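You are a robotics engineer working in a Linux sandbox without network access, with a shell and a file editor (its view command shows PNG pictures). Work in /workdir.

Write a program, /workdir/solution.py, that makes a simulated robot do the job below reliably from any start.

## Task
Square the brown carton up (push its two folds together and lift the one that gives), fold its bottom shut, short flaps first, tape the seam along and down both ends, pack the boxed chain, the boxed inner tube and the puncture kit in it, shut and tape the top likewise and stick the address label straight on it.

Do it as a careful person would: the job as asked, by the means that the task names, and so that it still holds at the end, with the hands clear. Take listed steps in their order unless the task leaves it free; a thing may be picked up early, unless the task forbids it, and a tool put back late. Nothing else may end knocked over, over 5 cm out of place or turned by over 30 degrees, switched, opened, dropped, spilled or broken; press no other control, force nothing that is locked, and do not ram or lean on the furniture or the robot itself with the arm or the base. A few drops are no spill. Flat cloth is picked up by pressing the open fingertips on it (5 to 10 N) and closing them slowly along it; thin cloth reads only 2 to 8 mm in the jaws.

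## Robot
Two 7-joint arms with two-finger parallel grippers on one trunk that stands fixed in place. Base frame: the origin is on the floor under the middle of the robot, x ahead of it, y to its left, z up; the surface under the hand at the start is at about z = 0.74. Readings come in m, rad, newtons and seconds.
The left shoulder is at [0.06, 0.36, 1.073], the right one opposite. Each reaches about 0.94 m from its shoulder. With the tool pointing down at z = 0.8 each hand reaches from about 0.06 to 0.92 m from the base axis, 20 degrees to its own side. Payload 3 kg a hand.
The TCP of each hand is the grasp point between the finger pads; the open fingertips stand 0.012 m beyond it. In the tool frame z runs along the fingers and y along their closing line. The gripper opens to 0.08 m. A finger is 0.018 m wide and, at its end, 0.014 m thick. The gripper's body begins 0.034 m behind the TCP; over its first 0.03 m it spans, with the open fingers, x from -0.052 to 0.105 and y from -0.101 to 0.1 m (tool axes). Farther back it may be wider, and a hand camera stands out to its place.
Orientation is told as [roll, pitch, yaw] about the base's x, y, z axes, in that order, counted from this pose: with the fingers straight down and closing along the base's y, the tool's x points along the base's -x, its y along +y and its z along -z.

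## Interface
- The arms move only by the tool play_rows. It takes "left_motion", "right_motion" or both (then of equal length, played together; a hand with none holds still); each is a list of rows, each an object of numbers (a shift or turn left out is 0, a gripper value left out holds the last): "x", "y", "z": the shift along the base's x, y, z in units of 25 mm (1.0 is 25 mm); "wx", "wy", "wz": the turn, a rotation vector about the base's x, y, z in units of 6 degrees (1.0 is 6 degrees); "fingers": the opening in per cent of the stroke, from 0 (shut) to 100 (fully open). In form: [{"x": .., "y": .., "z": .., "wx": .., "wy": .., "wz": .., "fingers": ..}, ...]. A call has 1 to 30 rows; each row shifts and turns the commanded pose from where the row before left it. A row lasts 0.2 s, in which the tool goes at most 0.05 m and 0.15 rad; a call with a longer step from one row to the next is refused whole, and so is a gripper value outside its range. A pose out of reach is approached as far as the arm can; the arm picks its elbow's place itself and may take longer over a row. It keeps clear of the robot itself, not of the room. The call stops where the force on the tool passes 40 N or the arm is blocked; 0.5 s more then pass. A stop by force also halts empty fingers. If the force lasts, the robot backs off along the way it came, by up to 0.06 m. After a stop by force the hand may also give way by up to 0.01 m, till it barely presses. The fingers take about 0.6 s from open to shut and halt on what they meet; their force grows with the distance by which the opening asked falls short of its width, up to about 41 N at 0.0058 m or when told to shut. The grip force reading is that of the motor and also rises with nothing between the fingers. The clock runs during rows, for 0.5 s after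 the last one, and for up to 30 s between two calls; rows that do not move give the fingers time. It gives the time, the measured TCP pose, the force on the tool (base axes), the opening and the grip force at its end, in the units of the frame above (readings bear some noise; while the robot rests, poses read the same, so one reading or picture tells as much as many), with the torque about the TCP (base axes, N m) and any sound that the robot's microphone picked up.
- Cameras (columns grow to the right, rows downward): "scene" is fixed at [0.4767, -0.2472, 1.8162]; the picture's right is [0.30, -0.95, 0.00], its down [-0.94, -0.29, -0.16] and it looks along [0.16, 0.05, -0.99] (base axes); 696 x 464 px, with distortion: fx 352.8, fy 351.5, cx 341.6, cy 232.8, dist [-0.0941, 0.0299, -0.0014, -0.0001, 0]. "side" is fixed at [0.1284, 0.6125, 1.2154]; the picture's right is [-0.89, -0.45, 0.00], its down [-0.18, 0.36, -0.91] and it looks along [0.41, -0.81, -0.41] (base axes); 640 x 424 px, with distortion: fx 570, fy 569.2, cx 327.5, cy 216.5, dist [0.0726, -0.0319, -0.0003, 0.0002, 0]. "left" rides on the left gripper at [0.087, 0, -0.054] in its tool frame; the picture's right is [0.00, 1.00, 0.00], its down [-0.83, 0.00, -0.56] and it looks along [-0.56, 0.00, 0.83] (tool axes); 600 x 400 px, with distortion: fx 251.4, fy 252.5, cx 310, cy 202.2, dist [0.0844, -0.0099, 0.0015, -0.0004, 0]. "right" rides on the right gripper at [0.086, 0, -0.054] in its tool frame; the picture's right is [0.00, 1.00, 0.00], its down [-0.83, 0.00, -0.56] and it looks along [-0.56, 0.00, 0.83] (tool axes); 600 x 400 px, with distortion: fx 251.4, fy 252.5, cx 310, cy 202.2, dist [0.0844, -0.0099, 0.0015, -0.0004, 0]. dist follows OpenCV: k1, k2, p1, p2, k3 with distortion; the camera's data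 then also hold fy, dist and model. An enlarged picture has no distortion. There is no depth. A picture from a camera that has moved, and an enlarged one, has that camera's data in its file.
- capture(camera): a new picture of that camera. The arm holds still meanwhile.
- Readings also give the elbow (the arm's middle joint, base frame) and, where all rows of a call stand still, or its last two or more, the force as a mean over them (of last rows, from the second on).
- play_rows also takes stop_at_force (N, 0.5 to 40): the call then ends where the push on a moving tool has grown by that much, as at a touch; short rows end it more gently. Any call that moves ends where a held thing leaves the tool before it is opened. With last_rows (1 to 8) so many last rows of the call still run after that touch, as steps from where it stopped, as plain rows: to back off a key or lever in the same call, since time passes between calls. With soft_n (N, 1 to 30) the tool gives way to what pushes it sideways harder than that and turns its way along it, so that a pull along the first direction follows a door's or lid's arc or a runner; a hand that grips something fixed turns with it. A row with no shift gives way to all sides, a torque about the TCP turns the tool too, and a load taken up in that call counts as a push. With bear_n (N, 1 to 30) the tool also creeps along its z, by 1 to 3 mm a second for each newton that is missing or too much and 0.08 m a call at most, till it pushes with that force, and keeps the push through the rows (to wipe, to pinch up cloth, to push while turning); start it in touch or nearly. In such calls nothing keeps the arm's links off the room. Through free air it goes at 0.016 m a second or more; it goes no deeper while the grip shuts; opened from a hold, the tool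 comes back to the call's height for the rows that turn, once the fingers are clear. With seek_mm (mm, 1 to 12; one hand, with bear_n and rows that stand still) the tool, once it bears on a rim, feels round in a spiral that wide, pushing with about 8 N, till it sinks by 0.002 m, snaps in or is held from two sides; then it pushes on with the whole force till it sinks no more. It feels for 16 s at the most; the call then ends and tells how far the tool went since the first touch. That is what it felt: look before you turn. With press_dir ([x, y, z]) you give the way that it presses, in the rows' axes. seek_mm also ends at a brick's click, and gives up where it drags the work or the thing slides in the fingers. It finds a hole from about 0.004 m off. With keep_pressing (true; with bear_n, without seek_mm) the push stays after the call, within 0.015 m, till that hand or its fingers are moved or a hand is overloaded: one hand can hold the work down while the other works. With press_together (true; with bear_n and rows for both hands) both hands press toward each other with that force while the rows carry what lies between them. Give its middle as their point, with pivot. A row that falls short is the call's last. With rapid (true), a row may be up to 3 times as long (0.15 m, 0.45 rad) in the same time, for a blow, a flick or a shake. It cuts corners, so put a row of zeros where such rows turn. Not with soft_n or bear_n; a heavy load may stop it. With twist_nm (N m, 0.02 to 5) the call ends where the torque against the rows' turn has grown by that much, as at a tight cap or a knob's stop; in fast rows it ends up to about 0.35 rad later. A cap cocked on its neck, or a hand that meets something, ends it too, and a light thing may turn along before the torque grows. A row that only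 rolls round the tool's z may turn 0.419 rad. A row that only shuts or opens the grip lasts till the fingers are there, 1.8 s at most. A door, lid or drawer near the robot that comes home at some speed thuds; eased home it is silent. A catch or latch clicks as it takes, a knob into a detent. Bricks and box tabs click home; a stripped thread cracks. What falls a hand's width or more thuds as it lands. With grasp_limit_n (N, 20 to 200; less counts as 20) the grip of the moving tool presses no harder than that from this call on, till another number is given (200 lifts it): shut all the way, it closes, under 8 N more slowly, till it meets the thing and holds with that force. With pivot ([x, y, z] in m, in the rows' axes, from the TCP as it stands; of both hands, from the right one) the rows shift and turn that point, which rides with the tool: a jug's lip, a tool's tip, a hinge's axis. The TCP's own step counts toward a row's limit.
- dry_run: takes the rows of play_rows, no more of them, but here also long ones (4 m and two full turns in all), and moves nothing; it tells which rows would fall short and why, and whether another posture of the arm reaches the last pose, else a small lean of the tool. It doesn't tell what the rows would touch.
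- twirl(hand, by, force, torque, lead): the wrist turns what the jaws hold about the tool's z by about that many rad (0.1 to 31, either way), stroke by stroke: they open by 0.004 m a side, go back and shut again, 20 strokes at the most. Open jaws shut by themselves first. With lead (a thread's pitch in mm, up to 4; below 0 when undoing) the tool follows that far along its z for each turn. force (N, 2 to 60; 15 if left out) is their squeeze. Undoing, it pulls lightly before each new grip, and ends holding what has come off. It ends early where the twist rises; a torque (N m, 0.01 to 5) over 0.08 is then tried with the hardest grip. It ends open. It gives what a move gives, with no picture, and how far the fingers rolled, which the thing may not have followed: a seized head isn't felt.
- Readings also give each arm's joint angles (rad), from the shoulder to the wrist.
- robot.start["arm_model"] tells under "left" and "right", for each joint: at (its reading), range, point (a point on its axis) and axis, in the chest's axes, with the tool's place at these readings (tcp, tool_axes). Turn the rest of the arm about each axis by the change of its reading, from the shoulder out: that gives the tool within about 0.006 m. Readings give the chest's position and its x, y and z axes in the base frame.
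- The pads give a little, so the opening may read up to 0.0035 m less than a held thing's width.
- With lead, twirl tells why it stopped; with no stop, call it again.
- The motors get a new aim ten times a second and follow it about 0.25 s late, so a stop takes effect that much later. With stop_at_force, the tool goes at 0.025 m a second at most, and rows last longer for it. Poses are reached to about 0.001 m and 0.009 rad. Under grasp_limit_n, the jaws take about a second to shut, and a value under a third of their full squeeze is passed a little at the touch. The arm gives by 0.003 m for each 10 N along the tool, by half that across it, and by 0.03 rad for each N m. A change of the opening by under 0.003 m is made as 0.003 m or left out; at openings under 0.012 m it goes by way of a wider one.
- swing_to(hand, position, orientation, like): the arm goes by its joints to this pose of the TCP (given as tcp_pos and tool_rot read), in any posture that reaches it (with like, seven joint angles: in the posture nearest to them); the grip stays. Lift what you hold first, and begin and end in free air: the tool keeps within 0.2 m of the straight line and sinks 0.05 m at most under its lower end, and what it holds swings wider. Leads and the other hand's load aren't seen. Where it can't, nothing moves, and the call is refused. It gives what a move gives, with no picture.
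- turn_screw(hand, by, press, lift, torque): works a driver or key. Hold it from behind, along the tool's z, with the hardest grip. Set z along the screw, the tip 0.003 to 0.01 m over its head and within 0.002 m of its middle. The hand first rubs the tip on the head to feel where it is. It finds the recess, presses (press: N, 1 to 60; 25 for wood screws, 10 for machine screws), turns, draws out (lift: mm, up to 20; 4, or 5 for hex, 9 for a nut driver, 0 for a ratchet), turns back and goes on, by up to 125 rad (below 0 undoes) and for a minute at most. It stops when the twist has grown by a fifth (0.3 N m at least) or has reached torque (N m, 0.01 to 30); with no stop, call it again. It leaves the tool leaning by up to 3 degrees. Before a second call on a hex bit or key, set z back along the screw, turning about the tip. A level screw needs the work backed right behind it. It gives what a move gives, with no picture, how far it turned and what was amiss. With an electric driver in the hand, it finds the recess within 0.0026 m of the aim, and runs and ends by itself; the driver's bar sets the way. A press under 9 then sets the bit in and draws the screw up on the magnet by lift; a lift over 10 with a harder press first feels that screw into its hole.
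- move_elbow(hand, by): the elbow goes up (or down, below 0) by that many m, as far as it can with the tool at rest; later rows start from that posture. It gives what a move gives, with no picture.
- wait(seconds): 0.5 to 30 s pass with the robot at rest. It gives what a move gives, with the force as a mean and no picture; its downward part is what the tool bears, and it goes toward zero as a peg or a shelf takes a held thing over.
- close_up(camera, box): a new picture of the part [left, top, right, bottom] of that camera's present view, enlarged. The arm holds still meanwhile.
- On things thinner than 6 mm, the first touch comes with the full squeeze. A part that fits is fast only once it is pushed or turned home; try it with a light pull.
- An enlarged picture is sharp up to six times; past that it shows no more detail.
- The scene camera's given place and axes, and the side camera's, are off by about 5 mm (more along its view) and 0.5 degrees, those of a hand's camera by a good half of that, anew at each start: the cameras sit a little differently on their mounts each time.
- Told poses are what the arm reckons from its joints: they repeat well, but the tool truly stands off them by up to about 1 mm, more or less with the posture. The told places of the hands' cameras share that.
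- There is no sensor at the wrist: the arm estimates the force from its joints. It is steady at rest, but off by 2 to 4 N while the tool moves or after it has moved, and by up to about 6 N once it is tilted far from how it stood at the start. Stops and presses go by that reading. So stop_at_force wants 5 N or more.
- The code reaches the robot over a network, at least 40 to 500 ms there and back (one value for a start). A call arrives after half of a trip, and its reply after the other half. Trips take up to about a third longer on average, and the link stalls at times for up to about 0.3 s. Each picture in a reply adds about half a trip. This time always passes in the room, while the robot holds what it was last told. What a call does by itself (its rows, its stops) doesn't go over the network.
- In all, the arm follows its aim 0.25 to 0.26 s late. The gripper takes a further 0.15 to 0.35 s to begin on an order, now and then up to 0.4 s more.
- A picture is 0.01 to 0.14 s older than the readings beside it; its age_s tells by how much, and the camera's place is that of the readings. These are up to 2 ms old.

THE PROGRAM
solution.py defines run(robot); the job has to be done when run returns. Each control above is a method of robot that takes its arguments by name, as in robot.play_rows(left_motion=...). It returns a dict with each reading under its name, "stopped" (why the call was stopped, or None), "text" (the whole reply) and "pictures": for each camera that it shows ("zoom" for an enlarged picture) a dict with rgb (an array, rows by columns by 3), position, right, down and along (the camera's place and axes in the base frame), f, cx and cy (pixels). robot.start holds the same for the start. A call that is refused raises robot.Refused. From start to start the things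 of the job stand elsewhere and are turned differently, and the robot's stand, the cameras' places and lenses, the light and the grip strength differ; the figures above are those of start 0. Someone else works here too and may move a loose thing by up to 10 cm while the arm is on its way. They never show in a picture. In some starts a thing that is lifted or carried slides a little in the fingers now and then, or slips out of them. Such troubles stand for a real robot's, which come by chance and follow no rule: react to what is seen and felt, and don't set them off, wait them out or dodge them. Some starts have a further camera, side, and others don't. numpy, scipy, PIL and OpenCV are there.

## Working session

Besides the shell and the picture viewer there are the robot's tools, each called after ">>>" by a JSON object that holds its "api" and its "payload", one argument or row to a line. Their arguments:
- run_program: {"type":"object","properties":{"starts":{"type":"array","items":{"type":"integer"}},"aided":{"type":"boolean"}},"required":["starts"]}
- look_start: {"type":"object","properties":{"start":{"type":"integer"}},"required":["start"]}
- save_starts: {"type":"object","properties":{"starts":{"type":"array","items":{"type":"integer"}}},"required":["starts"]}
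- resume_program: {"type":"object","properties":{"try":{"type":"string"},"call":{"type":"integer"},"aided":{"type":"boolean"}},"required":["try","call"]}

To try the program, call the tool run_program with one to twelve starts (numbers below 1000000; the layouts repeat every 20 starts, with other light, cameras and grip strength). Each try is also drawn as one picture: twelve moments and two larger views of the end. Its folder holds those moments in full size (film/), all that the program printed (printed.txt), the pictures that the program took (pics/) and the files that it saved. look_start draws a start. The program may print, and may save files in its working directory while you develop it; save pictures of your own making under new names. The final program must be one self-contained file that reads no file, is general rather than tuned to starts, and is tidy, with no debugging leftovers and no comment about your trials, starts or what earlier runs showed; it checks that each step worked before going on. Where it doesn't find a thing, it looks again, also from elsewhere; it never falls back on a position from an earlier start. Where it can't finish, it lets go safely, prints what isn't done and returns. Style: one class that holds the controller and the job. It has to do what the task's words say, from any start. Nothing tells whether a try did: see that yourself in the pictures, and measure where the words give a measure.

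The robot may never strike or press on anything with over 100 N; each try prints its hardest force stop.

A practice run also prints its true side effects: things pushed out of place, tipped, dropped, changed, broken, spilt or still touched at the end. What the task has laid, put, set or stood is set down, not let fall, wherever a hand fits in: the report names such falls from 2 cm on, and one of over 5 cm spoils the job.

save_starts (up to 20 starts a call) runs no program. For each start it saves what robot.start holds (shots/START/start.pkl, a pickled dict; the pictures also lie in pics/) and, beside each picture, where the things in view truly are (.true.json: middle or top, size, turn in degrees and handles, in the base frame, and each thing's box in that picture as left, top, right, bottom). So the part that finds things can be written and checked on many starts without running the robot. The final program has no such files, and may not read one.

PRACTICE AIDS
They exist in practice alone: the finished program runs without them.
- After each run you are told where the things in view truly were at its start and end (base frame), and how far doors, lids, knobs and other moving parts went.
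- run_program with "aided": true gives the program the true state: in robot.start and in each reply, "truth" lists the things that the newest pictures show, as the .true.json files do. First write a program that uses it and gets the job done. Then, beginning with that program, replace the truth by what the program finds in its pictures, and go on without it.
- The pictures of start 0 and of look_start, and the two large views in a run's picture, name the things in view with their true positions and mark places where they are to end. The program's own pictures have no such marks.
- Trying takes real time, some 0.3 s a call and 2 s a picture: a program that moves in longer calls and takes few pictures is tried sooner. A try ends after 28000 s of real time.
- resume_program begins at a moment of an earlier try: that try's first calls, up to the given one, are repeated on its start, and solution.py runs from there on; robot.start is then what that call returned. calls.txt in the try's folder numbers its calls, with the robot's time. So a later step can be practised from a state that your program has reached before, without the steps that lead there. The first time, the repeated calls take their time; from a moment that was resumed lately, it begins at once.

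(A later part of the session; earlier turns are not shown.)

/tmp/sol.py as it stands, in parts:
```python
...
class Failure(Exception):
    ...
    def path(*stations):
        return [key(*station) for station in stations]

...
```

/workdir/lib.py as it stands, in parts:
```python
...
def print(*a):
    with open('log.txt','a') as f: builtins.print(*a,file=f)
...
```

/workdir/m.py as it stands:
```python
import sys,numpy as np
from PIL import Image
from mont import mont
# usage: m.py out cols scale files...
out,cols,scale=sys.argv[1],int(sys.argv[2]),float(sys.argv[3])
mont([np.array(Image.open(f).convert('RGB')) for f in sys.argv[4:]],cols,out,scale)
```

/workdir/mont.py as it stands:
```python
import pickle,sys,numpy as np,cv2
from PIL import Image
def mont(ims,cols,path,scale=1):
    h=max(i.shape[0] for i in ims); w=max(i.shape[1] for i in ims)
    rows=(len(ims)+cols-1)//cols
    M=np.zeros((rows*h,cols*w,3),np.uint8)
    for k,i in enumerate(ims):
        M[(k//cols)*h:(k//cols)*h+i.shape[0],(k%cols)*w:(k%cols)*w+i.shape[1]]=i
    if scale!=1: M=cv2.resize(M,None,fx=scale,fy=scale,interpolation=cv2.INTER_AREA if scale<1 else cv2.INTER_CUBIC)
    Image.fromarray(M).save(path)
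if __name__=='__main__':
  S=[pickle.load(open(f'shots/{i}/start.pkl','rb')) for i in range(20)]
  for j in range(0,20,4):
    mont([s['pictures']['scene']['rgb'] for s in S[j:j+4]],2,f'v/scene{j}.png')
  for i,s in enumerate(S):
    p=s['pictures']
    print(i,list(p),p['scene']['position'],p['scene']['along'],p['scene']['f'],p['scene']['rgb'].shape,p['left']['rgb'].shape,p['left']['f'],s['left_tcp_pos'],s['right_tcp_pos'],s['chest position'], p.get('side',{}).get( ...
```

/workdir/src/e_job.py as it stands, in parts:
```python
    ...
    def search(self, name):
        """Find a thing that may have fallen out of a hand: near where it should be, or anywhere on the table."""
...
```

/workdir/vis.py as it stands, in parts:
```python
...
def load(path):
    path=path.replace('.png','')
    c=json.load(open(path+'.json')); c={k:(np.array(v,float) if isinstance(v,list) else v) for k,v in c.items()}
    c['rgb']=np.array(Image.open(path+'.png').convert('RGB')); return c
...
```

View /workdir/v/a.png

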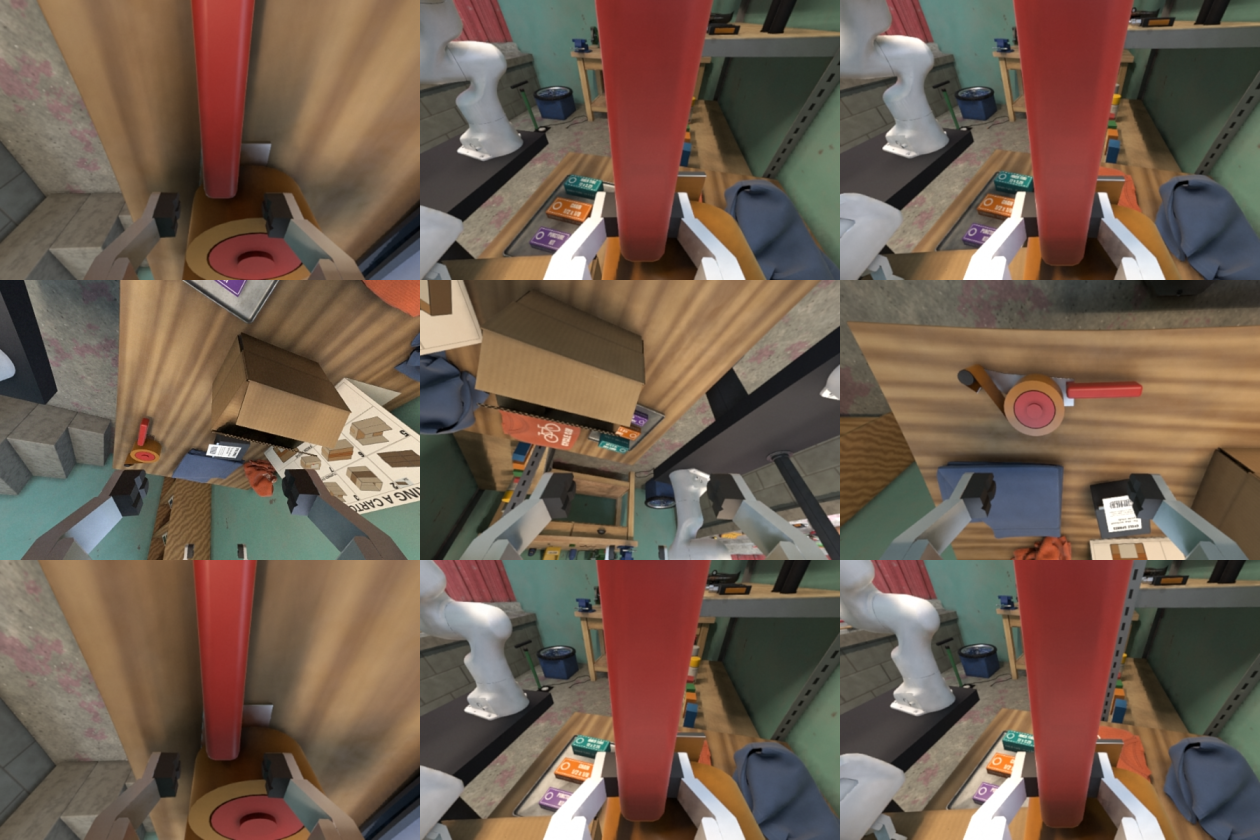

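```bash
cd /workdir && cat > lagstat.py <<'E'
import glob,re
for d in sorted(glob.glob('runs/07[2-9]*')+glob.glob('runs/08*')):
    try: L=open(d+'/log.txt').read().splitlines(); T=open(d+'/trace.txt').read().splitlines()
    except OSError: continue
    el=[int(t.split()[0]) for t in T if 'move_elbow' in t]
    feel=[int(t.split()[0]) for t in T if 'feel_far_wall' in t]
    starts=[n for n in feel if n-1 not in feel]
    k=0;step=None
    for i,l in enumerate(L):
        m=re.match(r'\[(\d+)\]',l)
        if m: step=m.group(1)
        if l.startswith('   sag') and k<len(starts) and any(f'gun {starts[k]} ' in x or f'gun {starts[k]+1} ' in x for x in L[i+1:i+3]) or (l.startswith('   sag') and k<len(starts) and not any(x.startswith('   sag') for x in L[max(0,i-9):i])):
            n=starts[k]; k+=1
            seg=[]
            for x in L[i+1:]:
                if x.startswith('   sag'): break
                seg.append(x)
            lags=[re.search(r'lag \[\s*([-\d.]+)',x).group(1) for x in seg if x.startswith('   lag')]
            guns=[re.sub(r'\s+',' ',x[7:]).replace(' L',' L') for x in seg if x.startswith('   gun')]
            print(d[5:].replace('start',''),step,'EL' if any(n-6<e<n for e in el) else '  ',l.split()[1],l.split()[-1],'lag',lags,'|',' | '.join(re.sub(r'^\d+ ','',g).split(' L')[0] for g in guns[-3:-1]))
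E
python3 lagstat.py | cut -c1-150
```

```text
072_21 5    0.0 30.4 lag ['2.7'] | [124 -54] p-1 tw0 F[ 3. -5.] | [120 -2] p2 tw4 F[ 5. -5.]
072_21 15    0.0 30.1 lag ['4.4'] | [130 -43] p-1 tw0 F[ 3. -6.] | [127 -4] p1 tw5 F[ 8. -5.]
072_26 5    0.0 27.3 lag ['1.9', '4.2'] | [125 -54] p-1 tw0 F[ 6. -6.] | [121 -4] p1 tw7 F[ 5. -6.]
072_26 15    0.0 27.5 lag ['5.1'] | [130 -42] p-1 tw0 F[ 5. -3.] | [127 -4] p1 tw7 F[ 5. -5.]
072_27 5    0.0 29.2 lag ['4.7'] | [124 -53] p-1 tw0 F[ 9. -2.] | [121 -3] p1 tw6 F[ 9. -2.]
072_27 15    0.0 28.4 lag ['5.5'] | [130 -42] p-1 tw0 F[ 7. -3.] | [126 -2] p2 tw6 F[ 8. -3.]
072_30 5    0.0 28.7 lag ['4.3'] | [125 -52] p-1 tw0 F[ 2. -4.] | [119 0] p2 tw5 F[ 5. -1.]
072_30 15    0.0 27.1 lag ['4.9'] | [130 -40] p-1 tw0 F[ 3. -4.] | [124 0] p3 tw6 F[ 5. -3.]
072_32 5    0.0 27.3 lag ['5.9'] | [125 -54] p-1 tw0 F[ 1. -5.] | [121 -3] p3 tw6 F[ 7. -6.]
072_32 15    1.6 27.1 lag ['3.4'] | [129 -41] p-1 tw0 F[-0. -5.] | [127 -4] p2 tw6 F[ 3. -5.]
072_33 5    0.0 27.8 lag ['4.3'] | [127 -56] p-1 tw-0 F[ 4. -4.] | [124 -6] p1 tw7 F[ 5. -4.]
072_33 15    0.0 28.1 lag ['5.6'] | [130 -42] p-1 tw0 F[ 6. -4.] | [125 -2] p2 tw6 F[ 5. -4.]
072_34 5    0.0 25.8 lag ['4.3'] | [124 -53] p-1 tw-0 F[ 2. -2.] | [121 -4] p2 tw9 F[ 3. -3.]
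072_34 5    0.0 28.4 lag ['5.4'] | [124 -55] p-1 tw-0 F[ 4. -4.] | [123 -6] p1 tw8 F[ 4. -4.]
072_34 15    0.0 25.2 lag ['4.2'] | [130 -44] p-1 tw0 F[ 2. -4.] | [128 -7] p1 tw10 F[ 4. -4.]
072_36 5    0.0 31.9 lag ['4.9'] | [124 -52] p-1 tw0 F[ 6. -6.] | [120 -1] p2 tw5 F[ 4. -7.]
072_36 15    0.0 31.9 lag ['7.9'] | [129 -41] p-2 tw0 F[ 3. -6.] | [125 -2] p2 tw4 F[ 6. -5.]
072_36 15    0.0 31.3 lag ['5.4'] | [130 -40] p-2 tw-0 F[ 3. -6.] | [124 1] p3 tw6 F[ 3. -2.]
072_38 5    2.0 28.9 lag ['4.9'] | [123 -54] p-2 tw0 F[ 6. -3.] | [122 -4] p1 tw7 F[ 7. -4.]
072_38 15    0.0 28.7 lag ['6.4'] | [130 -42] p-1 tw-0 F[ 8. -3.] | [127 -3] p2 tw5 F[ 7. -4.]
072_39 5    0.0 28.4 lag ['5.4'] | [124 -55] p-1 tw-0 F[-1. -6.] | [121 -4] p2 tw6 F[ 1. -4.]
072_39 15    0.0 28.4 lag ['6.3'] | [129 -42] p-1 tw-0 F[ 0. -4.] | [126 -5] p2 tw8 F[ 1. -7.]
073_34 5 EL 0.0 25.5 lag ['4.5'] | [124 -53] p-1 tw-0 F[ 2. -3.] | [121 -4] p2 tw9 F[ 4. -2.]
074_36 15 EL 0.0 32.3 lag ['8.5'] | [130 -41] p-2 tw0 F[ 5. -4.] | [125 -1] p2 tw4 F[ 4. -4.]
078_105 5 EL 3.2 28.7 lag ['6.4'] | [124 -56] p-2 tw0 F[ 7. -4.] | [121 -5] p2 tw5 F[ 9. -5.]
078_105 15    0.0 29.3 lag ['6.2'] | [131 -43] p-1 tw0 F[ 8. -3.] | [127 -3] p2 tw5 F[ 9. -3.]
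078_125 5 EL 0.0 26.1 lag ['4.8'] | [125 -56] p-2 tw0 F[ 4. -5.] | [121 -7] p1 tw9 F[ 2. -8.]
078_125 15    0.0 26.2 lag ['4.6'] | [131 -43] p-1 tw0 F[ 1. -4.] | [126 -5] p2 tw8 F[ 3. -6.]
081_105 5 EL 0.0 28.2 lag ['6.4'] | [123 -53] p-1 tw-0 F[ 8. -3.] | [119 0] p3 tw5 F[ 9. -4.]
081_105 15    0.0 29.2 lag ['6.4'] | [131 -42] p-1 tw-0 F[ 9. -4.] | [126 -1] p2 tw5 F[ 7. -2.]
081_201 5 EL 0.0 32.9 lag ['5.8'] | [125 -52] p-1 tw0 F[ 6. -2.] | [118 2] p3 tw4 F[ 6. -1.]
081_201 15    4.2 33.5 lag ['5.8'] | [130 -42] p-1 tw0 F[ 5. -2.] | [126 -2] p2 tw4 F[ 5. -2.]
081_201 15 EL 0.0 32.0 lag ['5.4'] | [130 -41] p-1 tw0 F[ 5. -2.] | [124 1] p3 tw5 F[ 7. -1.]
081_206 5 EL 0.0 28.8 lag ['5.3'] | [124 -54] p-1 tw0 F[-0. -6.] | [122 -3] p2 tw6 F[ 4. -6.]
081_206 15    0.0 28.8 lag ['5.7'] | [130 -43] p-1 tw0 F[ 2. -6.] | [126 -4] p2 tw6 F[ 5. -8.]
081_207 5 EL 0.0 23.9 lag ['4.'] | [125 -56] p-1 tw-0 F[ 2. -6.] | [123 -6] p2 tw10 F[ 4. -6.]
081_207 15    0.0 24.5 lag ['4.4'] | [128 -44] p-1 tw0 F[ 4. -7.] | [126 -7] p1 tw10 F[ 6. -8.]
081_210 5 EL 2.0 24.4 lag ['5.5'] | [123 -53] p-1 tw-0 F[ 1. -3.] | [120 -4] p2 tw9 F[ 4. -5.]
081_210 15    0.0 27.1 lag ['6.1'] | [129 -42] p-1 tw-0 F[ 4. -4.] | [126 -4] p2 tw7 F[ 4. -4.]
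081_212 5 EL 0.0 30.0 lag ['6.'] | [125 -55] p-2 tw0 F[ 5. -9.] | [123 -4] p1 tw5 F[ 6. -9.]
081_212 15    0.0 29.7 lag ['5.4'] | [130 -42] p-1 tw0 F[ 3. -5.] | [128 -4] p1 tw5 F[ 6. -9.]
081_213 5 EL 0.0 25.8 lag ['4.7'] | [127 -53] p-1 tw0 F[ 3. -3.] | [121 0] p3 tw7 F[ 5. -2.]
081_213 15    0.0 26.3 lag ['3.8'] | [131 -41] p-1 tw0 F[ 5. -3.] | [127 -3] p2 tw7 F[ 9. -1.]
081_214 5 EL 0.0 26.2 lag ['4.3'] | [125 -53] p-1 tw0 F[ 6. -5.] | [120 -2] p2 tw8 F[ 5. -4.]
081_214 15    0.0 26.3 lag ['4.9'] | [131 -42] p-1 tw0 F[ 4. -5.] | [126 -4] p2 tw8 F[ 5. -5.]
081_216 5 EL 0.0 28.3 lag ['2.5'] | [124 -53] p-1 tw0 F[ 8. -8.] | [122 -4] p1 tw6 F[11. -8.]
081_216 15    0.0 28.2 lag ['5.2'] | [129 -41] p-2 tw0 F[10. -7.] | [127 -3] p1 tw7 F[11. -6.]
081_218 5 EL 2.3 24.8 lag ['4.6'] | [125 -55] p-1 tw0 F[ 4. -6.] | [122 -4] p2 tw9 F[ 6. -4.]
081_218 15    0.0 27.7 lag ['5.5'] | [131 -42] p-1 tw0 F[ 6. -6.] | [127 -3] p2 tw7 F[ 5. -5.]
083_300 5 EL 0.0 24.7 lag ['4.6'] | [124 -52] p-2 tw0 F[ 5. -5.] | [120 -3] p1 tw10 F[ 6. -3.]
083_300 15    0.0 25.5 lag ['5.1'] | [130 -41] p-1 tw0 F[ 4. -4.] | [126 -3] p2 tw8 F[ 5. -5.]
083_302 5    0.0 32.8 lag ['4.6'] | [126 -54] p-1 tw0 F[ 8. -5.] | [123 -2] p2 tw4 F[ 7. -3.]
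083_302 15    0.0 32.9 lag ['4.6'] | [130 -42] p-1 tw0 F[ 5. -4.] | [126 -1] p2 tw4 F[ 7. -3.]
```

```bash
cd /workdir && cat > peek.py <<'E'
import numpy as np
def run(robot):
    s=robot.start
    print({k:v for k,v in s.items() if k.startswith('right_') or k in('stopped','time','left_force','left_tcp_pos')})
    print([l for l in s.get('text','').splitlines() if 'heard' in l or 'stop' in l or 'short' in l])
    seen={}
    for cam in ('side','scene','left'):
        try: r=robot.capture(camera=cam)
        except Exception as e: print(cam,e); continue
        for t in r.get('truth') or []: seen[t['name']]=t
    for n,t in seen.items():
        if n in ('brown carton','red tape gun','brown carton back wall') or 'bottom' in n: print(n,{k:t[k] for k in ('centre','yaw','tilt','now','handles') if k in t})
E
cp peek.py solution.py
```

```text
(no output)
```

>>> {"api": "resume_program", "payload": {
  "try": "082_start300",
  "call": 110,
  "aided": true
}}

```text
start 300: the program ran to its end; ended at 258 s after 3 calls; force stops 0; side effects: parcel back bottom is still touched; parcel front bottom is still touched; parcel gun is still touched; picture: runs/084_start300/film.png
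truly, at the start (base frame, m): brown carton middle [0.511, -0.184, 0.742], turned -100.0 degrees; boxed chain middle [0.505, 0.109, 0.757], turned -4.0 degrees; brown carton inside top [0.472, -0.177, 0.819], turned -100.0 degrees; boxed inner tube middle [0.51, 0.189, 0.766], turned -4.0 degrees; puncture kit middle [0.499, 0.03, 0.756], turned -4.0 degrees; address label middle [0.719, -0.411, 0.815], turned -76.0 degrees; brown carton back top flap middle [0.567, -0.346, 0.751], turned to 0.0 degrees (shut 90.0, open 0.0); brown carton back wall middle [0.484, -0.331, 0.751], turned to 178.0 degrees (shut 90.0, open 0.0); brown carton front top flap middle [0.594, -0.199, 0.742], turned to 0.0 degrees (shut 90.0, open 0.0); brown carton left top flap middle [0.596, -0.164, 0.749], turned to 0.0 degrees (shut 90.0, open 0.0); label feeder middle [0.744, -0.405, 0.777], turned -76.0 degrees; brown carton back bottom flap middle [0.402, -0.316, 0.751], turned to 0.0 degrees (shut 90.0, open 0.0); brown carton left wall middle [0.517, -0.149, 0.749], turned to 2.0 degrees (shut 90.0, open 0.0); brown carton right bottom flap middle [0.399, -0.352, 0.744], turned to -0.0 degrees (shut 90.0, open 0.0); brown carton front bottom flap middle [0.429, -0.169, 0.742], turned to 0.0 degrees (shut 90.0, open 0.0); brown carton left bottom flap middle [0.439, -0.135, 0.749], turned to 0.0 degrees (shut 90.0, open 0.0)
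truly, at the end (base frame, m): brown carton middle [0.551, -0.061, 0.861], turned -169.0 degrees; boxed chain middle [0.505, 0.109, 0.757], turned -4.0 degrees; brown carton inside top [0.566, -0.137, 0.901], turned -169.0 degrees; boxed inner tube middle [0.51, 0.189, 0.766], turned -4.0 degrees; puncture kit middle [0.499, 0.03, 0.756], turned -4.0 degrees; address label middle [0.719, -0.411, 0.815], turned -76.0 degrees; brown carton right bottom flap middle [0.491, -0.153, 0.902], turned to 91.3 degrees (shut 90.0, open 0.0); red tape gun middle [0.737, -0.106, 1.046], turned 128.0 degrees; brown carton back bottom flap middle [0.567, -0.176, 0.908], turned to 89.0 degrees (shut 90.0, open 0.0); brown carton front bottom flap middle [0.558, -0.099, 0.908], turned to 89.0 degrees (shut 90.0, open 0.0); brown carton right wall middle [0.453, -0.159, 0.861], turned to 87.4 degrees (shut 90.0, open 0.0); brown carton left bottom flap middle [0.635, -0.122, 0.903], turned to 90.1 degrees (shut 90.0, open 0.0); brown carton right top flap middle [0.453, -0.159, 0.781], turned to -0.0 degrees (shut 90.0, open 0.0); brown carton back top flap middle [0.574, -0.212, 0.778], turned to 1.4 degrees (shut 90.0, open 0.0); brown carton front top flap middle [0.551, -0.061, 0.778], turned to 0.1 degrees (shut 90.0, open 0.0); brown carton left wall middle [0.672, -0.116, 0.861], turned to 87.4 degrees (shut 90.0, open 0.0)
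truly, parts that move: brown carton back top flap turns from 90 (shut) to 0 (open) degrees: 0 at the start, -0.1 to 1.4 on the way, 1.4 at the end; brown carton back wall turns from 90 (shut) to 0 (open) degrees: 178 at the start, 45 to 178 on the way, 92.6 at the end; brown carton front top flap turns from 90 (shut) to 0 (open) degrees: 0 at the start, 0 to 1.1 on the way, 0.1 at the end; brown carton left top flap turns from 90 (shut) to 0 (open) degrees: 0 at the start, 0 to 0 on the way, 0 at the end; brown carton back bottom flap turns from 90 (shut) to 0 (open) degrees: 0 at the start, -1.9 to 89 on the way, 89 at the end; brown carton left wall turns from 90 (shut) to 0 (open) degrees: 2 at the start, 2 to 135 on the way, 87.4 at the end; brown carton right bottom flap turns from 90 (shut) to 0 (open) degrees: -0 at the start, -0 to 151.4 on the way, 91.3 at the end; brown carton front bottom flap turns from 90 (shut) to 0 (open) degrees: 0 at the start, 0 to 89.3 on the way, 89 at the end
{'stopped': None, 'time': 257.4, 'left_tcp_pos': [0.5063, -0.1504, 0.9245], 'left_force': [-4.2, -0.1, 9.9], 'right_tcp_pos': [0.7199, -0.1075, 1.0783], 'right_tool_rot': [-1.543, 1.379, -2.937], 'right_force': [6.2, 2.1, -3.2], 'right_torque': [0.2, -1.14, -0.24], 'right_finger_gap': 0.0253, 'right_gripper_force': 24.5, 'right_joint angles': [-0.483, 0.808, 0.766, 1.513, 1.079, 1.349, 1.248], 'right_elbow': [0.3249, -0.435, 1.2479]}
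['heard: rip, rip']
brown carton {'centre': [0.551, -0.061, 0.861], 'yaw': -169.0, 'tilt': 90}
brown carton right bottom flap {'centre': [0.491, -0.153, 0.902], 'now': 91.3, 'handles': [[0.516, -0.125, 0.902]]}
red tape gun {'centre': [0.737, -0.106, 1.046], 'yaw': 128.0, 'tilt': 91, 'handles': [[0.72, -0.11, 1.139]]}
brown carton back bottom flap {'centre': [0.567, -0.176, 0.908], 'now': 89.0, 'handles': [[0.526, -0.154, 0.908]]}
brown carton front bottom flap {'centre': [0.558, -0.099, 0.908], 'now': 89.0, 'handles': [[0.599, -0.121, 0.908]]}
brown carton back wall {'centre': [0.574, -0.213, 0.861], 'now': 92.6}
brown carton left bottom flap {'centre': [0.635, -0.122, 0.903], 'now': 90.1, 'handles': [[0.609, -0.15, 0.903]]}
```

>>> {"api": "resume_program", "payload": {
  "try": "082_start300",
  "call": 114,
  "aided": true
}}

```text
start 300: the program ran to its end; ended at 266 s after 3 calls; force stops 0; side effects: parcel back bottom is still touched; parcel front bottom is still touched; parcel gun is still touched; picture: runs/085_start300/film.png
truly, at the start (base frame, m): brown carton middle [0.511, -0.184, 0.742], turned -100.0 degrees; boxed chain middle [0.505, 0.109, 0.757], turned -4.0 degrees; brown carton inside top [0.472, -0.177, 0.819], turned -100.0 degrees; boxed inner tube middle [0.51, 0.189, 0.766], turned -4.0 degrees; puncture kit middle [0.499, 0.03, 0.756], turned -4.0 degrees; address label middle [0.719, -0.411, 0.815], turned -76.0 degrees; brown carton back top flap middle [0.567, -0.346, 0.751], turned to 0.0 degrees (shut 90.0, open 0.0); brown carton back wall middle [0.484, -0.331, 0.751], turned to 178.0 degrees (shut 90.0, open 0.0); brown carton front top flap middle [0.594, -0.199, 0.742], turned to 0.0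 degrees (shut 90.0, open 0.0); brown carton left top flap middle [0.596, -0.164, 0.749], turned to 0.0 degrees (shut 90.0, open 0.0); label feeder middle [0.744, -0.405, 0.777], turned -76.0 degrees; brown carton back bottom flap middle [0.402, -0.316, 0.751], turned to 0.0 degrees (shut 90.0, open 0.0); brown carton left wall middle [0.517, -0.149, 0.749], turned to 2.0 degrees (shut 90.0, open 0.0); brown carton right bottom flap middle [0.399, -0.352, 0.744], turned to -0.0 degrees (shut 90.0, open 0.0); brown carton front bottom flap middle [0.429, -0.169, 0.742], turned to 0.0 degrees (shut 90.0, open 0.0); brown carton left bottom flap middle [0.439, -0.135, 0.749], turned to 0.0 degrees (shut 90.0, open 0.0)
truly, at the end (base frame, m): brown carton middle [0.551, -0.061, 0.861], turned -169.0 degrees; boxed chain middle [0.505, 0.109, 0.757], turned -4.0 degrees; brown carton inside top [0.566, -0.137, 0.901], turned -169.0 degrees; boxed inner tube middle [0.51, 0.189, 0.766], turned -4.0 degrees; puncture kit middle [0.499, 0.03, 0.756], turned -4.0 degrees; address label middle [0.719, -0.411, 0.815], turned -76.0 degrees; brown carton right bottom flap middle [0.491, -0.153, 0.902], turned to 91.3 degrees (shut 90.0, open 0.0); red tape gun middle [0.609, -0.125, 1.062], turned 101.0 degrees; brown carton back bottom flap middle [0.567, -0.176, 0.907], turned to 90.1 degrees (shut 90.0, open 0.0); brown carton front bottom flap middle [0.558, -0.099, 0.907], turned to 90.3 degrees (shut 90.0, open 0.0); brown carton right wall middle [0.453, -0.159, 0.861], turned to 87.4 degrees (shut 90.0, open 0.0); brown carton back wall middle [0.574, -0.213, 0.861], turned to 92.6 degrees (shut 90.0, open 0.0); brown carton left bottom flap middle [0.635, -0.121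, 0.903], turned to 90.1 degrees (shut 90.0, open 0.0); brown carton right top flap middle [0.453, -0.159, 0.781], turned to -0.0 degrees (shut 90.0, open 0.0); brown carton back top flap middle [0.574, -0.212, 0.778], turned to 1.3 degrees (shut 90.0, open 0.0); brown carton front top flap middle [0.551, -0.061, 0.778], turned to 0.2 degrees (shut 90.0, open 0.0)
truly, parts that move: brown carton back top flap turns from 90 (shut) to 0 (open) degrees: 0 at the start, 0 to 1.5 on the way, 1.3 at the end; brown carton back wall turns from 90 (shut) to 0 (open) degrees: 178 at the start, 92.6 to 178 on the way, 92.6 at the end; brown carton front top flap turns from 90 (shut) to 0 (open) degrees: 0 at the start, 0 to 0.2 on the way, 0.2 at the end; brown carton left top flap turns from 90 (shut) to 0 (open) degrees: 0 at the start, 0 to 0 on the way, 0 at the end; brown carton back bottom flap turns from 90 (shut) to 0 (open) degrees: 0 at the start, 0 to 90.3 on the way, 90.1 at the end; brown carton left wall turns from 90 (shut) to 0 (open) degrees: 2 at the start, 2 to 87.4 on the way, 87.4 at the end; brown carton right bottom flap turns from 90 (shut) to 0 (open) degrees: -0 at the start, -0 to 91.3 on the way, 91.3 at the end; brown carton front bottom flap turns from 90 (shut) to 0 (open) degrees: 0 at the start, 0 to 90.3 on the way, 90.3 at the end
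{'stopped': None, 'time': 265.4, 'left_tcp_pos': [0.5064, -0.1502, 0.9236], 'left_force': [-3.1, 0.1, 7.8], 'right_tcp_pos': [0.5924, -0.13, 1.0967], 'right_tool_rot': [-3.115, 1.487, 1.78], 'right_force': [1.8, 2.3, 6.2], 'right_torque': [0.41, -0.02, -0.04], 'right_finger_gap': 0.0218, 'right_gripper_force': 24.5, 'right_joint angles': [-0.808, 0.485, 0.939, 2.039, 1.274, 1.445, 0.85], 'right_elbow': [0.2399, -0.451, 1.3299]}
['heard: snap']
brown carton {'centre': [0.551, -0.061, 0.861], 'yaw': -169.0, 'tilt': 90}
brown carton right bottom flap {'centre': [0.491, -0.153, 0.902], 'now': 91.3, 'handles': [[0.517, -0.125, 0.902]]}
red tape gun {'centre': [0.609, -0.125, 1.062], 'yaw': 101.0, 'tilt': 96, 'handles': [[0.594, -0.138, 1.155]]}
brown carton back bottom flap {'centre': [0.567, -0.176, 0.907], 'now': 90.1, 'handles': [[0.526, -0.153, 0.907]]}
brown carton front bottom flap {'centre': [0.558, -0.099, 0.907], 'now': 90.3, 'handles': [[0.599, -0.121, 0.907]]}
brown carton left bottom flap {'centre': [0.635, -0.121, 0.903], 'now': 90.1, 'handles': [[0.609, -0.15, 0.903]]}
brown carton back wall {'centre': [0.574, -0.213, 0.861], 'now': 92.6}
```

```bash
cd /workdir && ls runs/084_start300/pics runs/085_start300/pics | grep png; python3 m.py v/a.png 2 0.9 $(ls runs/084_start300/pics/*_{side,left}.png 2>/dev/null| tail -2) $(ls runs/085_start300/pics/*_{side,left}.png 2>/dev/null| tail -2)
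```

```text
135_side.png
136_scene.png
137_left.png
140_side.png
141_scene.png
142_left.png
```

```bash
cd /workdir && python3 m.py v/a.png 2 1.0 runs/084_start300/pics/135_side.png runs/084_start300/pics/137_left.png runs/085_start300/pics/140_side.png runs/085_start300/pics/142_left.png; for d in runs/07[2-9]*/ runs/08[13]*/; do [ -f $d/log.txt ] && awk -v d=$d '/^   sag/{n++} /^   sag/&&n%2==0{s=$0; getline a; getline b; getline c; print substr(d,6), s, "|", a, "|", c}' $d/log.txt; done | sed 's/  */ /g; s/gun [0-9]* //g; s/start//' | cut -c1-150
```

```text
072_21/ sag 0.0 true 90 grip 30.1 | [100 11] p-0 tw0 F[1. 1.] L9 rip | [-4 11] p-0 tw0 F[2. 8.] L8 rip, rip
072_21/ sag 1.7 true 91 grip 29.9 | [104 11] p0 tw0 F[1. 2.] L11 rip | [-1 11] p0 tw0 F[2. 6.] L11 rip, rip
072_26/ sag 0.0 true 89 grip 26.6 | [100 11] p-0 tw0 F[1. 3.] L10 rip | [-5 11] p0 tw0 F[2. 6.] L9 rip, rip
072_26/ sag 0.0 true 90 grip 27.1 | [104 11] p0 tw0 F[1. 7.] L10 rip | [-1 11] p0 tw-0 F[4. 8.] L11 rip, rip
072_27/ sag 0.0 true 90 grip 28.8 | [98 11] p0 tw0 F[4. 5.] L7 rip | [-6 11] p0 tw0 F[ 5. 10.] L6 rip, rip
072_27/ sag 3.1 true 90 grip 29.0 | [106 11] p0 tw0 F[3. 6.] L8 rip | [ 1 11] p0 tw0 F[4. 9.] L8 rip, rip
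072_30/ sag 0.0 true 90 grip 27.8 | [101 11] p-0 tw0 F[-2. -2.] L8 | [-4 11] p0 tw0 F[-0. 7.] L7 rip, rip, rip
072_30/ sag 2.1 true 92 grip 27.4 | [105 11] p0 tw0 F[-0. -2.] L11 | [ 1 12] p0 tw0 F[1. 6.] L10 rip, rip, rip
072_32/ sag 0.0 true 90 grip 27.5 | [100 11] p0 tw0 F[-1. 1.] L6 rip | [-3 10] p0 tw0 F[-0. 7.] L6 rip, rip
072_32/ sag 1.6 true 89 grip 27.2 | [108 11] p-0 tw0 F[-1. 3.] L6 rip | [ 4 11] p-0 tw0 F[1. 8.] L6 rip, rip
072_33/ sag 0.0 true 90 grip 28.6 | [100 11] p0 tw-0 F[1. 6.] L8 rip | [-6 11] p1 tw-0 F[0. 8.] L8 rip, rip
072_33/ sag 0.0 true 91 grip 28.3 | [105 11] p0 tw-0 F[1. 2.] L7 rip | [ 1 11] p0 tw-0 F[1. 2.] L7 rip, rip
072_34/ sag 0.0 true 90 grip 24.9 | [99 11] p0 tw-0 F[-2. 6.] L10 rip | [-5 11] p0 tw-0 F[-1. 8.] L10 rip, rip
072_34/ sag 0.0 true 90 grip 23.4 | [99 11] p0 tw-0 F[0. 7.] L11 rip | [-5 11] p0 tw-0 F[2. 7.] L12 rip, rip
072_34/ sag 0.0 true 90 grip 24.9 | [104 11] p0 tw-0 F[ 0. 10.] L9 rip | [ 0 10] p0 tw-0 F[-0. 12.] L8 rip, rip
072_36/ sag 0.0 true 89 grip 32.3 | [97 11] p0 tw0 F[-0. -1.] L8 rip | [-6 12] p0 tw0 F[0. 3.] L8 rip, rip
072_36/ sag 0.0 true 90 grip 32.0 | [104 12] p0 tw0 F[0. 0.] L10 rip | [ 0 11] p0 tw-0 F[0. 5.] L10 rip, rip
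072_36/ sag 0.0 true 92 grip 31.6 | [104 12] p0 tw-0 F[ 0. -4.] L9 rip | [ 1 11] p0 tw0 F[-0. 2.] L8 rip, rip
072_38/ sag 2.2 true 88 grip 25.5 | [95 11] p0 tw-0 F[3. 8.] L7 rip | [-8 11] p0 tw0 F[3. 6.] L7 rip, rip
072_38/ sag 0.0 true 90 grip 23.4 | [105 11] p0 tw-0 F[2. 4.] L5 rip | [ 2 10] p0 tw0 F[4. 7.] L5 rip, rip
072_39/ sag 0.0 true 90 grip 28.6 | [100 11] p0 tw0 F[-2. 5.] L6 rip | [-3 11] p0 tw0 F[-2. 7.] L6 rip, rip
072_39/ sag 0.0 true 91 grip 27.7 | [105 11] p0 tw-0 F[-2. 4.] L8 rip | [ 3 10] p0 tw-0 F[-0. 7.] L7 rip, rip
073_34/ sag 0.0 true 90 grip 26.0 | [99 11] p0 tw-0 F[1. 4.] L10 rip | [-4 11] p1 tw-0 F[0. 5.] L10 rip, rip
074_36/ sag 0.0 true 90 grip 32.1 | [105 11] p0 tw0 F[-0. 1.] L9 rip | [ 1 11] p0 tw0 F[0. 5.] L8 rip, rip
078_105/ sag 4.2 true 90 grip 28.4 | [98 11] p0 tw-0 F[4. 4.] L8 rip | [-5 11] p0 tw-0 F[6. 9.] L7 rip, rip
078_105/ sag 0.0 true 92 grip 29.5 | [104 12] p1 tw-0 F[4. 4.] L8 rip | [ 2 11] p0 tw-0 F[6. 5.] L8 rip, rip
078_125/ sag 0.0 true 89 grip 25.7 | [98 11] p0 tw0 F[0. 6.] L8 rip | [-5 11] p0 tw0 F[0. 6.] L8 rip, rip
078_125/ sag 0.0 true 91 grip 25.9 | [106 11] p-0 tw0 F[-0. 6.] L11 rip | [ 2 11] p0 tw0 F[-1. 8.] L10 rip, rip
081_105/ sag 0.0 true 90 grip 28.0 | [99 11] p0 tw-0 F[2. 1.] L9 rip | [-6 12] p0 tw-0 F[5. 6.] L9 rip, rip
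081_105/ sag 0.0 true 90 grip 29.1 | [106 11] p-0 tw-0 F[4. 1.] L8 | [ 3 10] p0 tw-0 F[5. 9.] L8 rip, rip, rip
081_201/ sag 0.0 true 91 grip 33.2 | [99 12] p0 tw0 F[1. 2.] L10 | [-4 12] p0 tw-0 F[2. 7.] L8 rip, rip
081_201/ sag 4.7 true 90 grip 32.4 | [106 11] p-0 tw-0 F[1. 6.] L7 rip | [ 3 11] p-0 tw0 F[2. 6.] L7 rip, rip
081_201/ sag 2.9 true 92 grip 32.8 | [105 11] p0 tw-0 F[1. 1.] L7 rip | [ 2 11] p-0 tw-0 F[3. 9.] L6 rip, rip
081_206/ sag 0.0 true 90 grip 25.2 | [100 11] p0 tw-0 F[-1. 2.] L6 rip | [-3 11] p0 tw0 F[-3. 4.] L4 rip, rip
081_206/ sag 1.7 true 90 grip 23.5 | [106 11] p-0 tw0 F[-2. 4.] L8 | [ 0 11] p0 tw0 F[-1. 4.] L7 rip, rip
081_207/ sag 0.0 true 90 grip 24.2 | [102 11] p0 tw0 F[1. 5.] L8 rip | [-2 11] p0 tw-0 F[2. 9.] L8 rip, rip
081_207/ sag 2.8 true 91 grip 24.1 | [104 11] p-0 tw0 F[2. 5.] L10 rip | [-1 11] p0 tw-0 F[1. 6.] L9 rip, rip
081_210/ sag 0.0 true 88 grip 23.7 | [98 12] p0 tw-0 F[-2. 4.] L8 rip | [-4 10] p0 tw-0 F[ 0. 10.] L8 rip, rip
081_210/ sag 1.7 true 90 grip 23.6 | [107 11] p-0 tw0 F[0. 4.] L8 rip | [ 2 11] p-0 tw0 F[-0. 6.] L8 rip, rip
081_212/ sag 0.0 true 90 grip 30.3 | [100 11] p-0 tw-0 F[-1. 1.] L10 rip | [-3 11] p0 tw0 F[3. 4.] L9 rip, rip
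081_212/ sag 0.0 true 90 grip 30.2 | [105 11] p0 tw0 F[-0. -1.] L11 rip | [ 1 11] p0 tw-0 F[ 4. -1.] L11 rip, rip
081_213/ sag 0.0 true 91 grip 26.5 | [103 11] p0 tw0 F[ 1. -0.] L11 | [-1 11] p-0 tw-0 F[2. 8.] L10 rip, rip, rip
081_213/ sag 0.0 true 90 grip 25.7 | [105 11] p0 tw-0 F[5. 5.] L10 rip | [ 2 11] p0 tw0 F[4. 8.] L10 rip, rip
081_214/ sag 0.0 true 92 grip 25.9 | [98 11] p0 tw0 F[1. 2.] L9 rip | [-5 11] p0 tw0 F[ 3. 10.] L8 rip, rip
081_214/ sag 0.0 true 91 grip 25.7 | [106 11] p-0 tw0 F[2. 2.] L7 rip | [ 0 11] p0 tw-0 F[3. 8.] L7 rip, rip
081_216/ sag 0.0 true 90 grip 28.4 | [100 11] p-0 tw0 F[ 6. -2.] L8 rip | [-4 11] p0 tw-0 F[6. 4.] L8 rip, rip
081_216/ sag 0.0 true 90 grip 28.4 | [102 11] p0 tw0 F[8. 1.] L10 rip | [-2 11] p0 tw-0 F[8. 4.] L10 rip, rip
081_218/ sag 1.8 true 90 grip 24.5 | [101 11] p-0 tw0 F[2. 5.] L13 rip | [-3 11] p-0 tw0 F[3. 6.] L12 rip, rip
081_218/ sag 0.0 true 90 grip 24.4 | [106 11] p0 tw0 F[2. 3.] L8 rip | [-1 10] p0 tw0 F[4. 3.] L8 rip, rip
083_300/ sag 0.0 true 92 grip 24.6 | [97 13] p0 tw-0 F[ 1. -2.] L8 | [-5 11] p0 tw0 F[2. 6.] L7 rip, rip, rip
083_300/ sag 0.0 true 91 grip 25.3 | [106 11] p-0 tw0 F[1. 3.] L8 rip | [ 3 11] p0 tw0 F[ 1. 10.] L8 rip, rip
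083_302/ sag 0.0 true 90 grip 33.0 | [101 11] p0 tw0 F[3. 1.] L10 rip | [-3 11] p0 tw-0 F[5. 8.] L9 rip, rip
083_302/ sag 0.0 true 90 grip 33.0 | [106 11] p0 tw0 F[3. 1.] L10 rip | [ 2 11] p0 tw-0 F[4. 8.] L9 rip, rip
```

View /workdir/v/a.png

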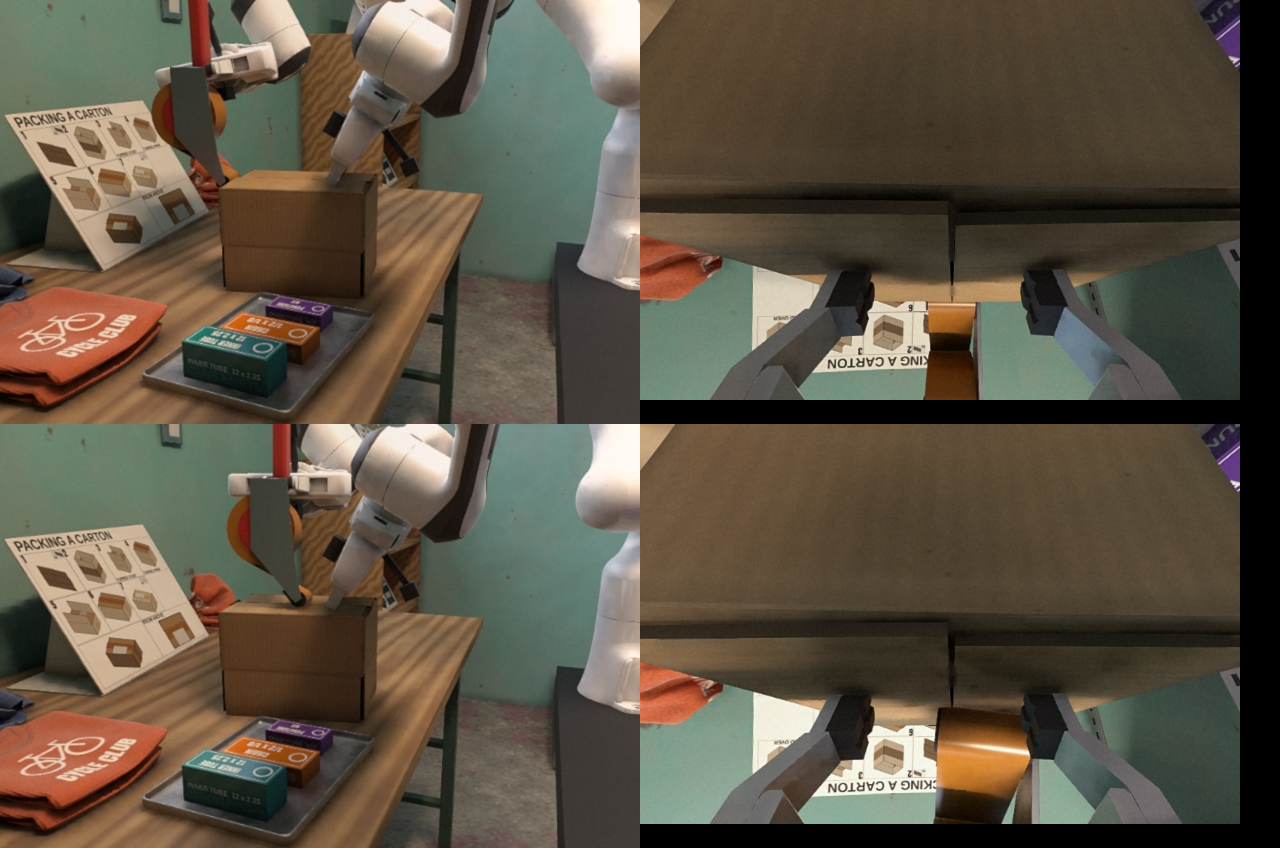

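```bash
cd /workdir && grep -n "def gun_hold" -A5 src/a_paths.py; cat > sagdata.py <<'E'
import glob,json,re,os,sys,pickle,numpy as np
sys.path.insert(0,'/tmp')
from sol import *
from PIL import Image
def sagpics(d):
    out=[]
    for f in sorted(glob.glob(d+'/pics/*_right.json')):
        j=json.load(open(f))
        if 'along' not in j: continue
        r,dn,a=(np.array(j[k]) for k in ('right','down','along'))
        tx=-0.83*dn-0.56*a; tz=-0.56*dn+0.83*a
        if tx[2]>0.95: out.append((f,j,np.degrees(np.arcsin(tz[2]/np.linalg.norm(tz)))))
    return out
D=[]
for d in sorted(glob.glob('runs/07[0-9]*')+glob.glob('runs/08[0-3]*')):
    P=sagpics(d)
    S=[l.split() for l in open(d+'/log.txt') if l.startswith('   sag')] if os.path.exists(d+'/log.txt') else None
    if S is not None and len(S)!=len(P): print('mismatch',d,len(S),len(P)); continue
    for k,(f,j,roll) in enumerate(P):
        D.append(dict(f=f[:-4]+'png',j=j,roll=roll,told=float(S[k][1]) if S else None,tilt=float(S[k][3]) if S and S[k][3]!='None' else None))
pickle.dump(D,open('/tmp/sag.pkl','wb')); print(len(D))
for x in D:
    if (x['told'] or 0)>2.5 or abs(x['roll'])>2.5: print(x['f'],round(x['roll'],1),x['told'],x['tilt'])
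E
python3 sagdata.py
```

```text
133:def gun_hold(sag):
134-    """The tool's axes in the frame of a gun that has turned so far in the jaws."""
135-    return down(0) @ rot(Y, -sag)
136-
137-
138-def taping(stance, sag=0.0, twist=17.0, slide=0.0):
228
runs/070_start20/pics/336_right.png -1.0 6.0 96.0
runs/070_start20/pics/341_right.png -6.7 7.7 91.0
runs/070_start28/pics/117_right.png -0.8 4.0 94.0
runs/070_start28/pics/122_right.png -4.7 3.5 90.0
runs/072_start27/pics/354_right.png -0.4 3.1 90.0
runs/078_start105/pics/135_right.png -0.7 3.2 93.0
runs/078_start105/pics/140_right.png -4.0 4.2 90.0
runs/081_start201/pics/371_right.png -0.3 4.2 94.0
runs/081_start201/pics/376_right.png -4.7 4.7 90.0
runs/081_start201/pics/436_right.png -0.3 2.9 92.0
runs/081_start207/pics/369_right.png -0.7 2.8 91.0
runs/081_start218/pics/148_right.png -2.6 1.8 90.0
runs/082_start306/pics/360_right.png -3.0 None None
```

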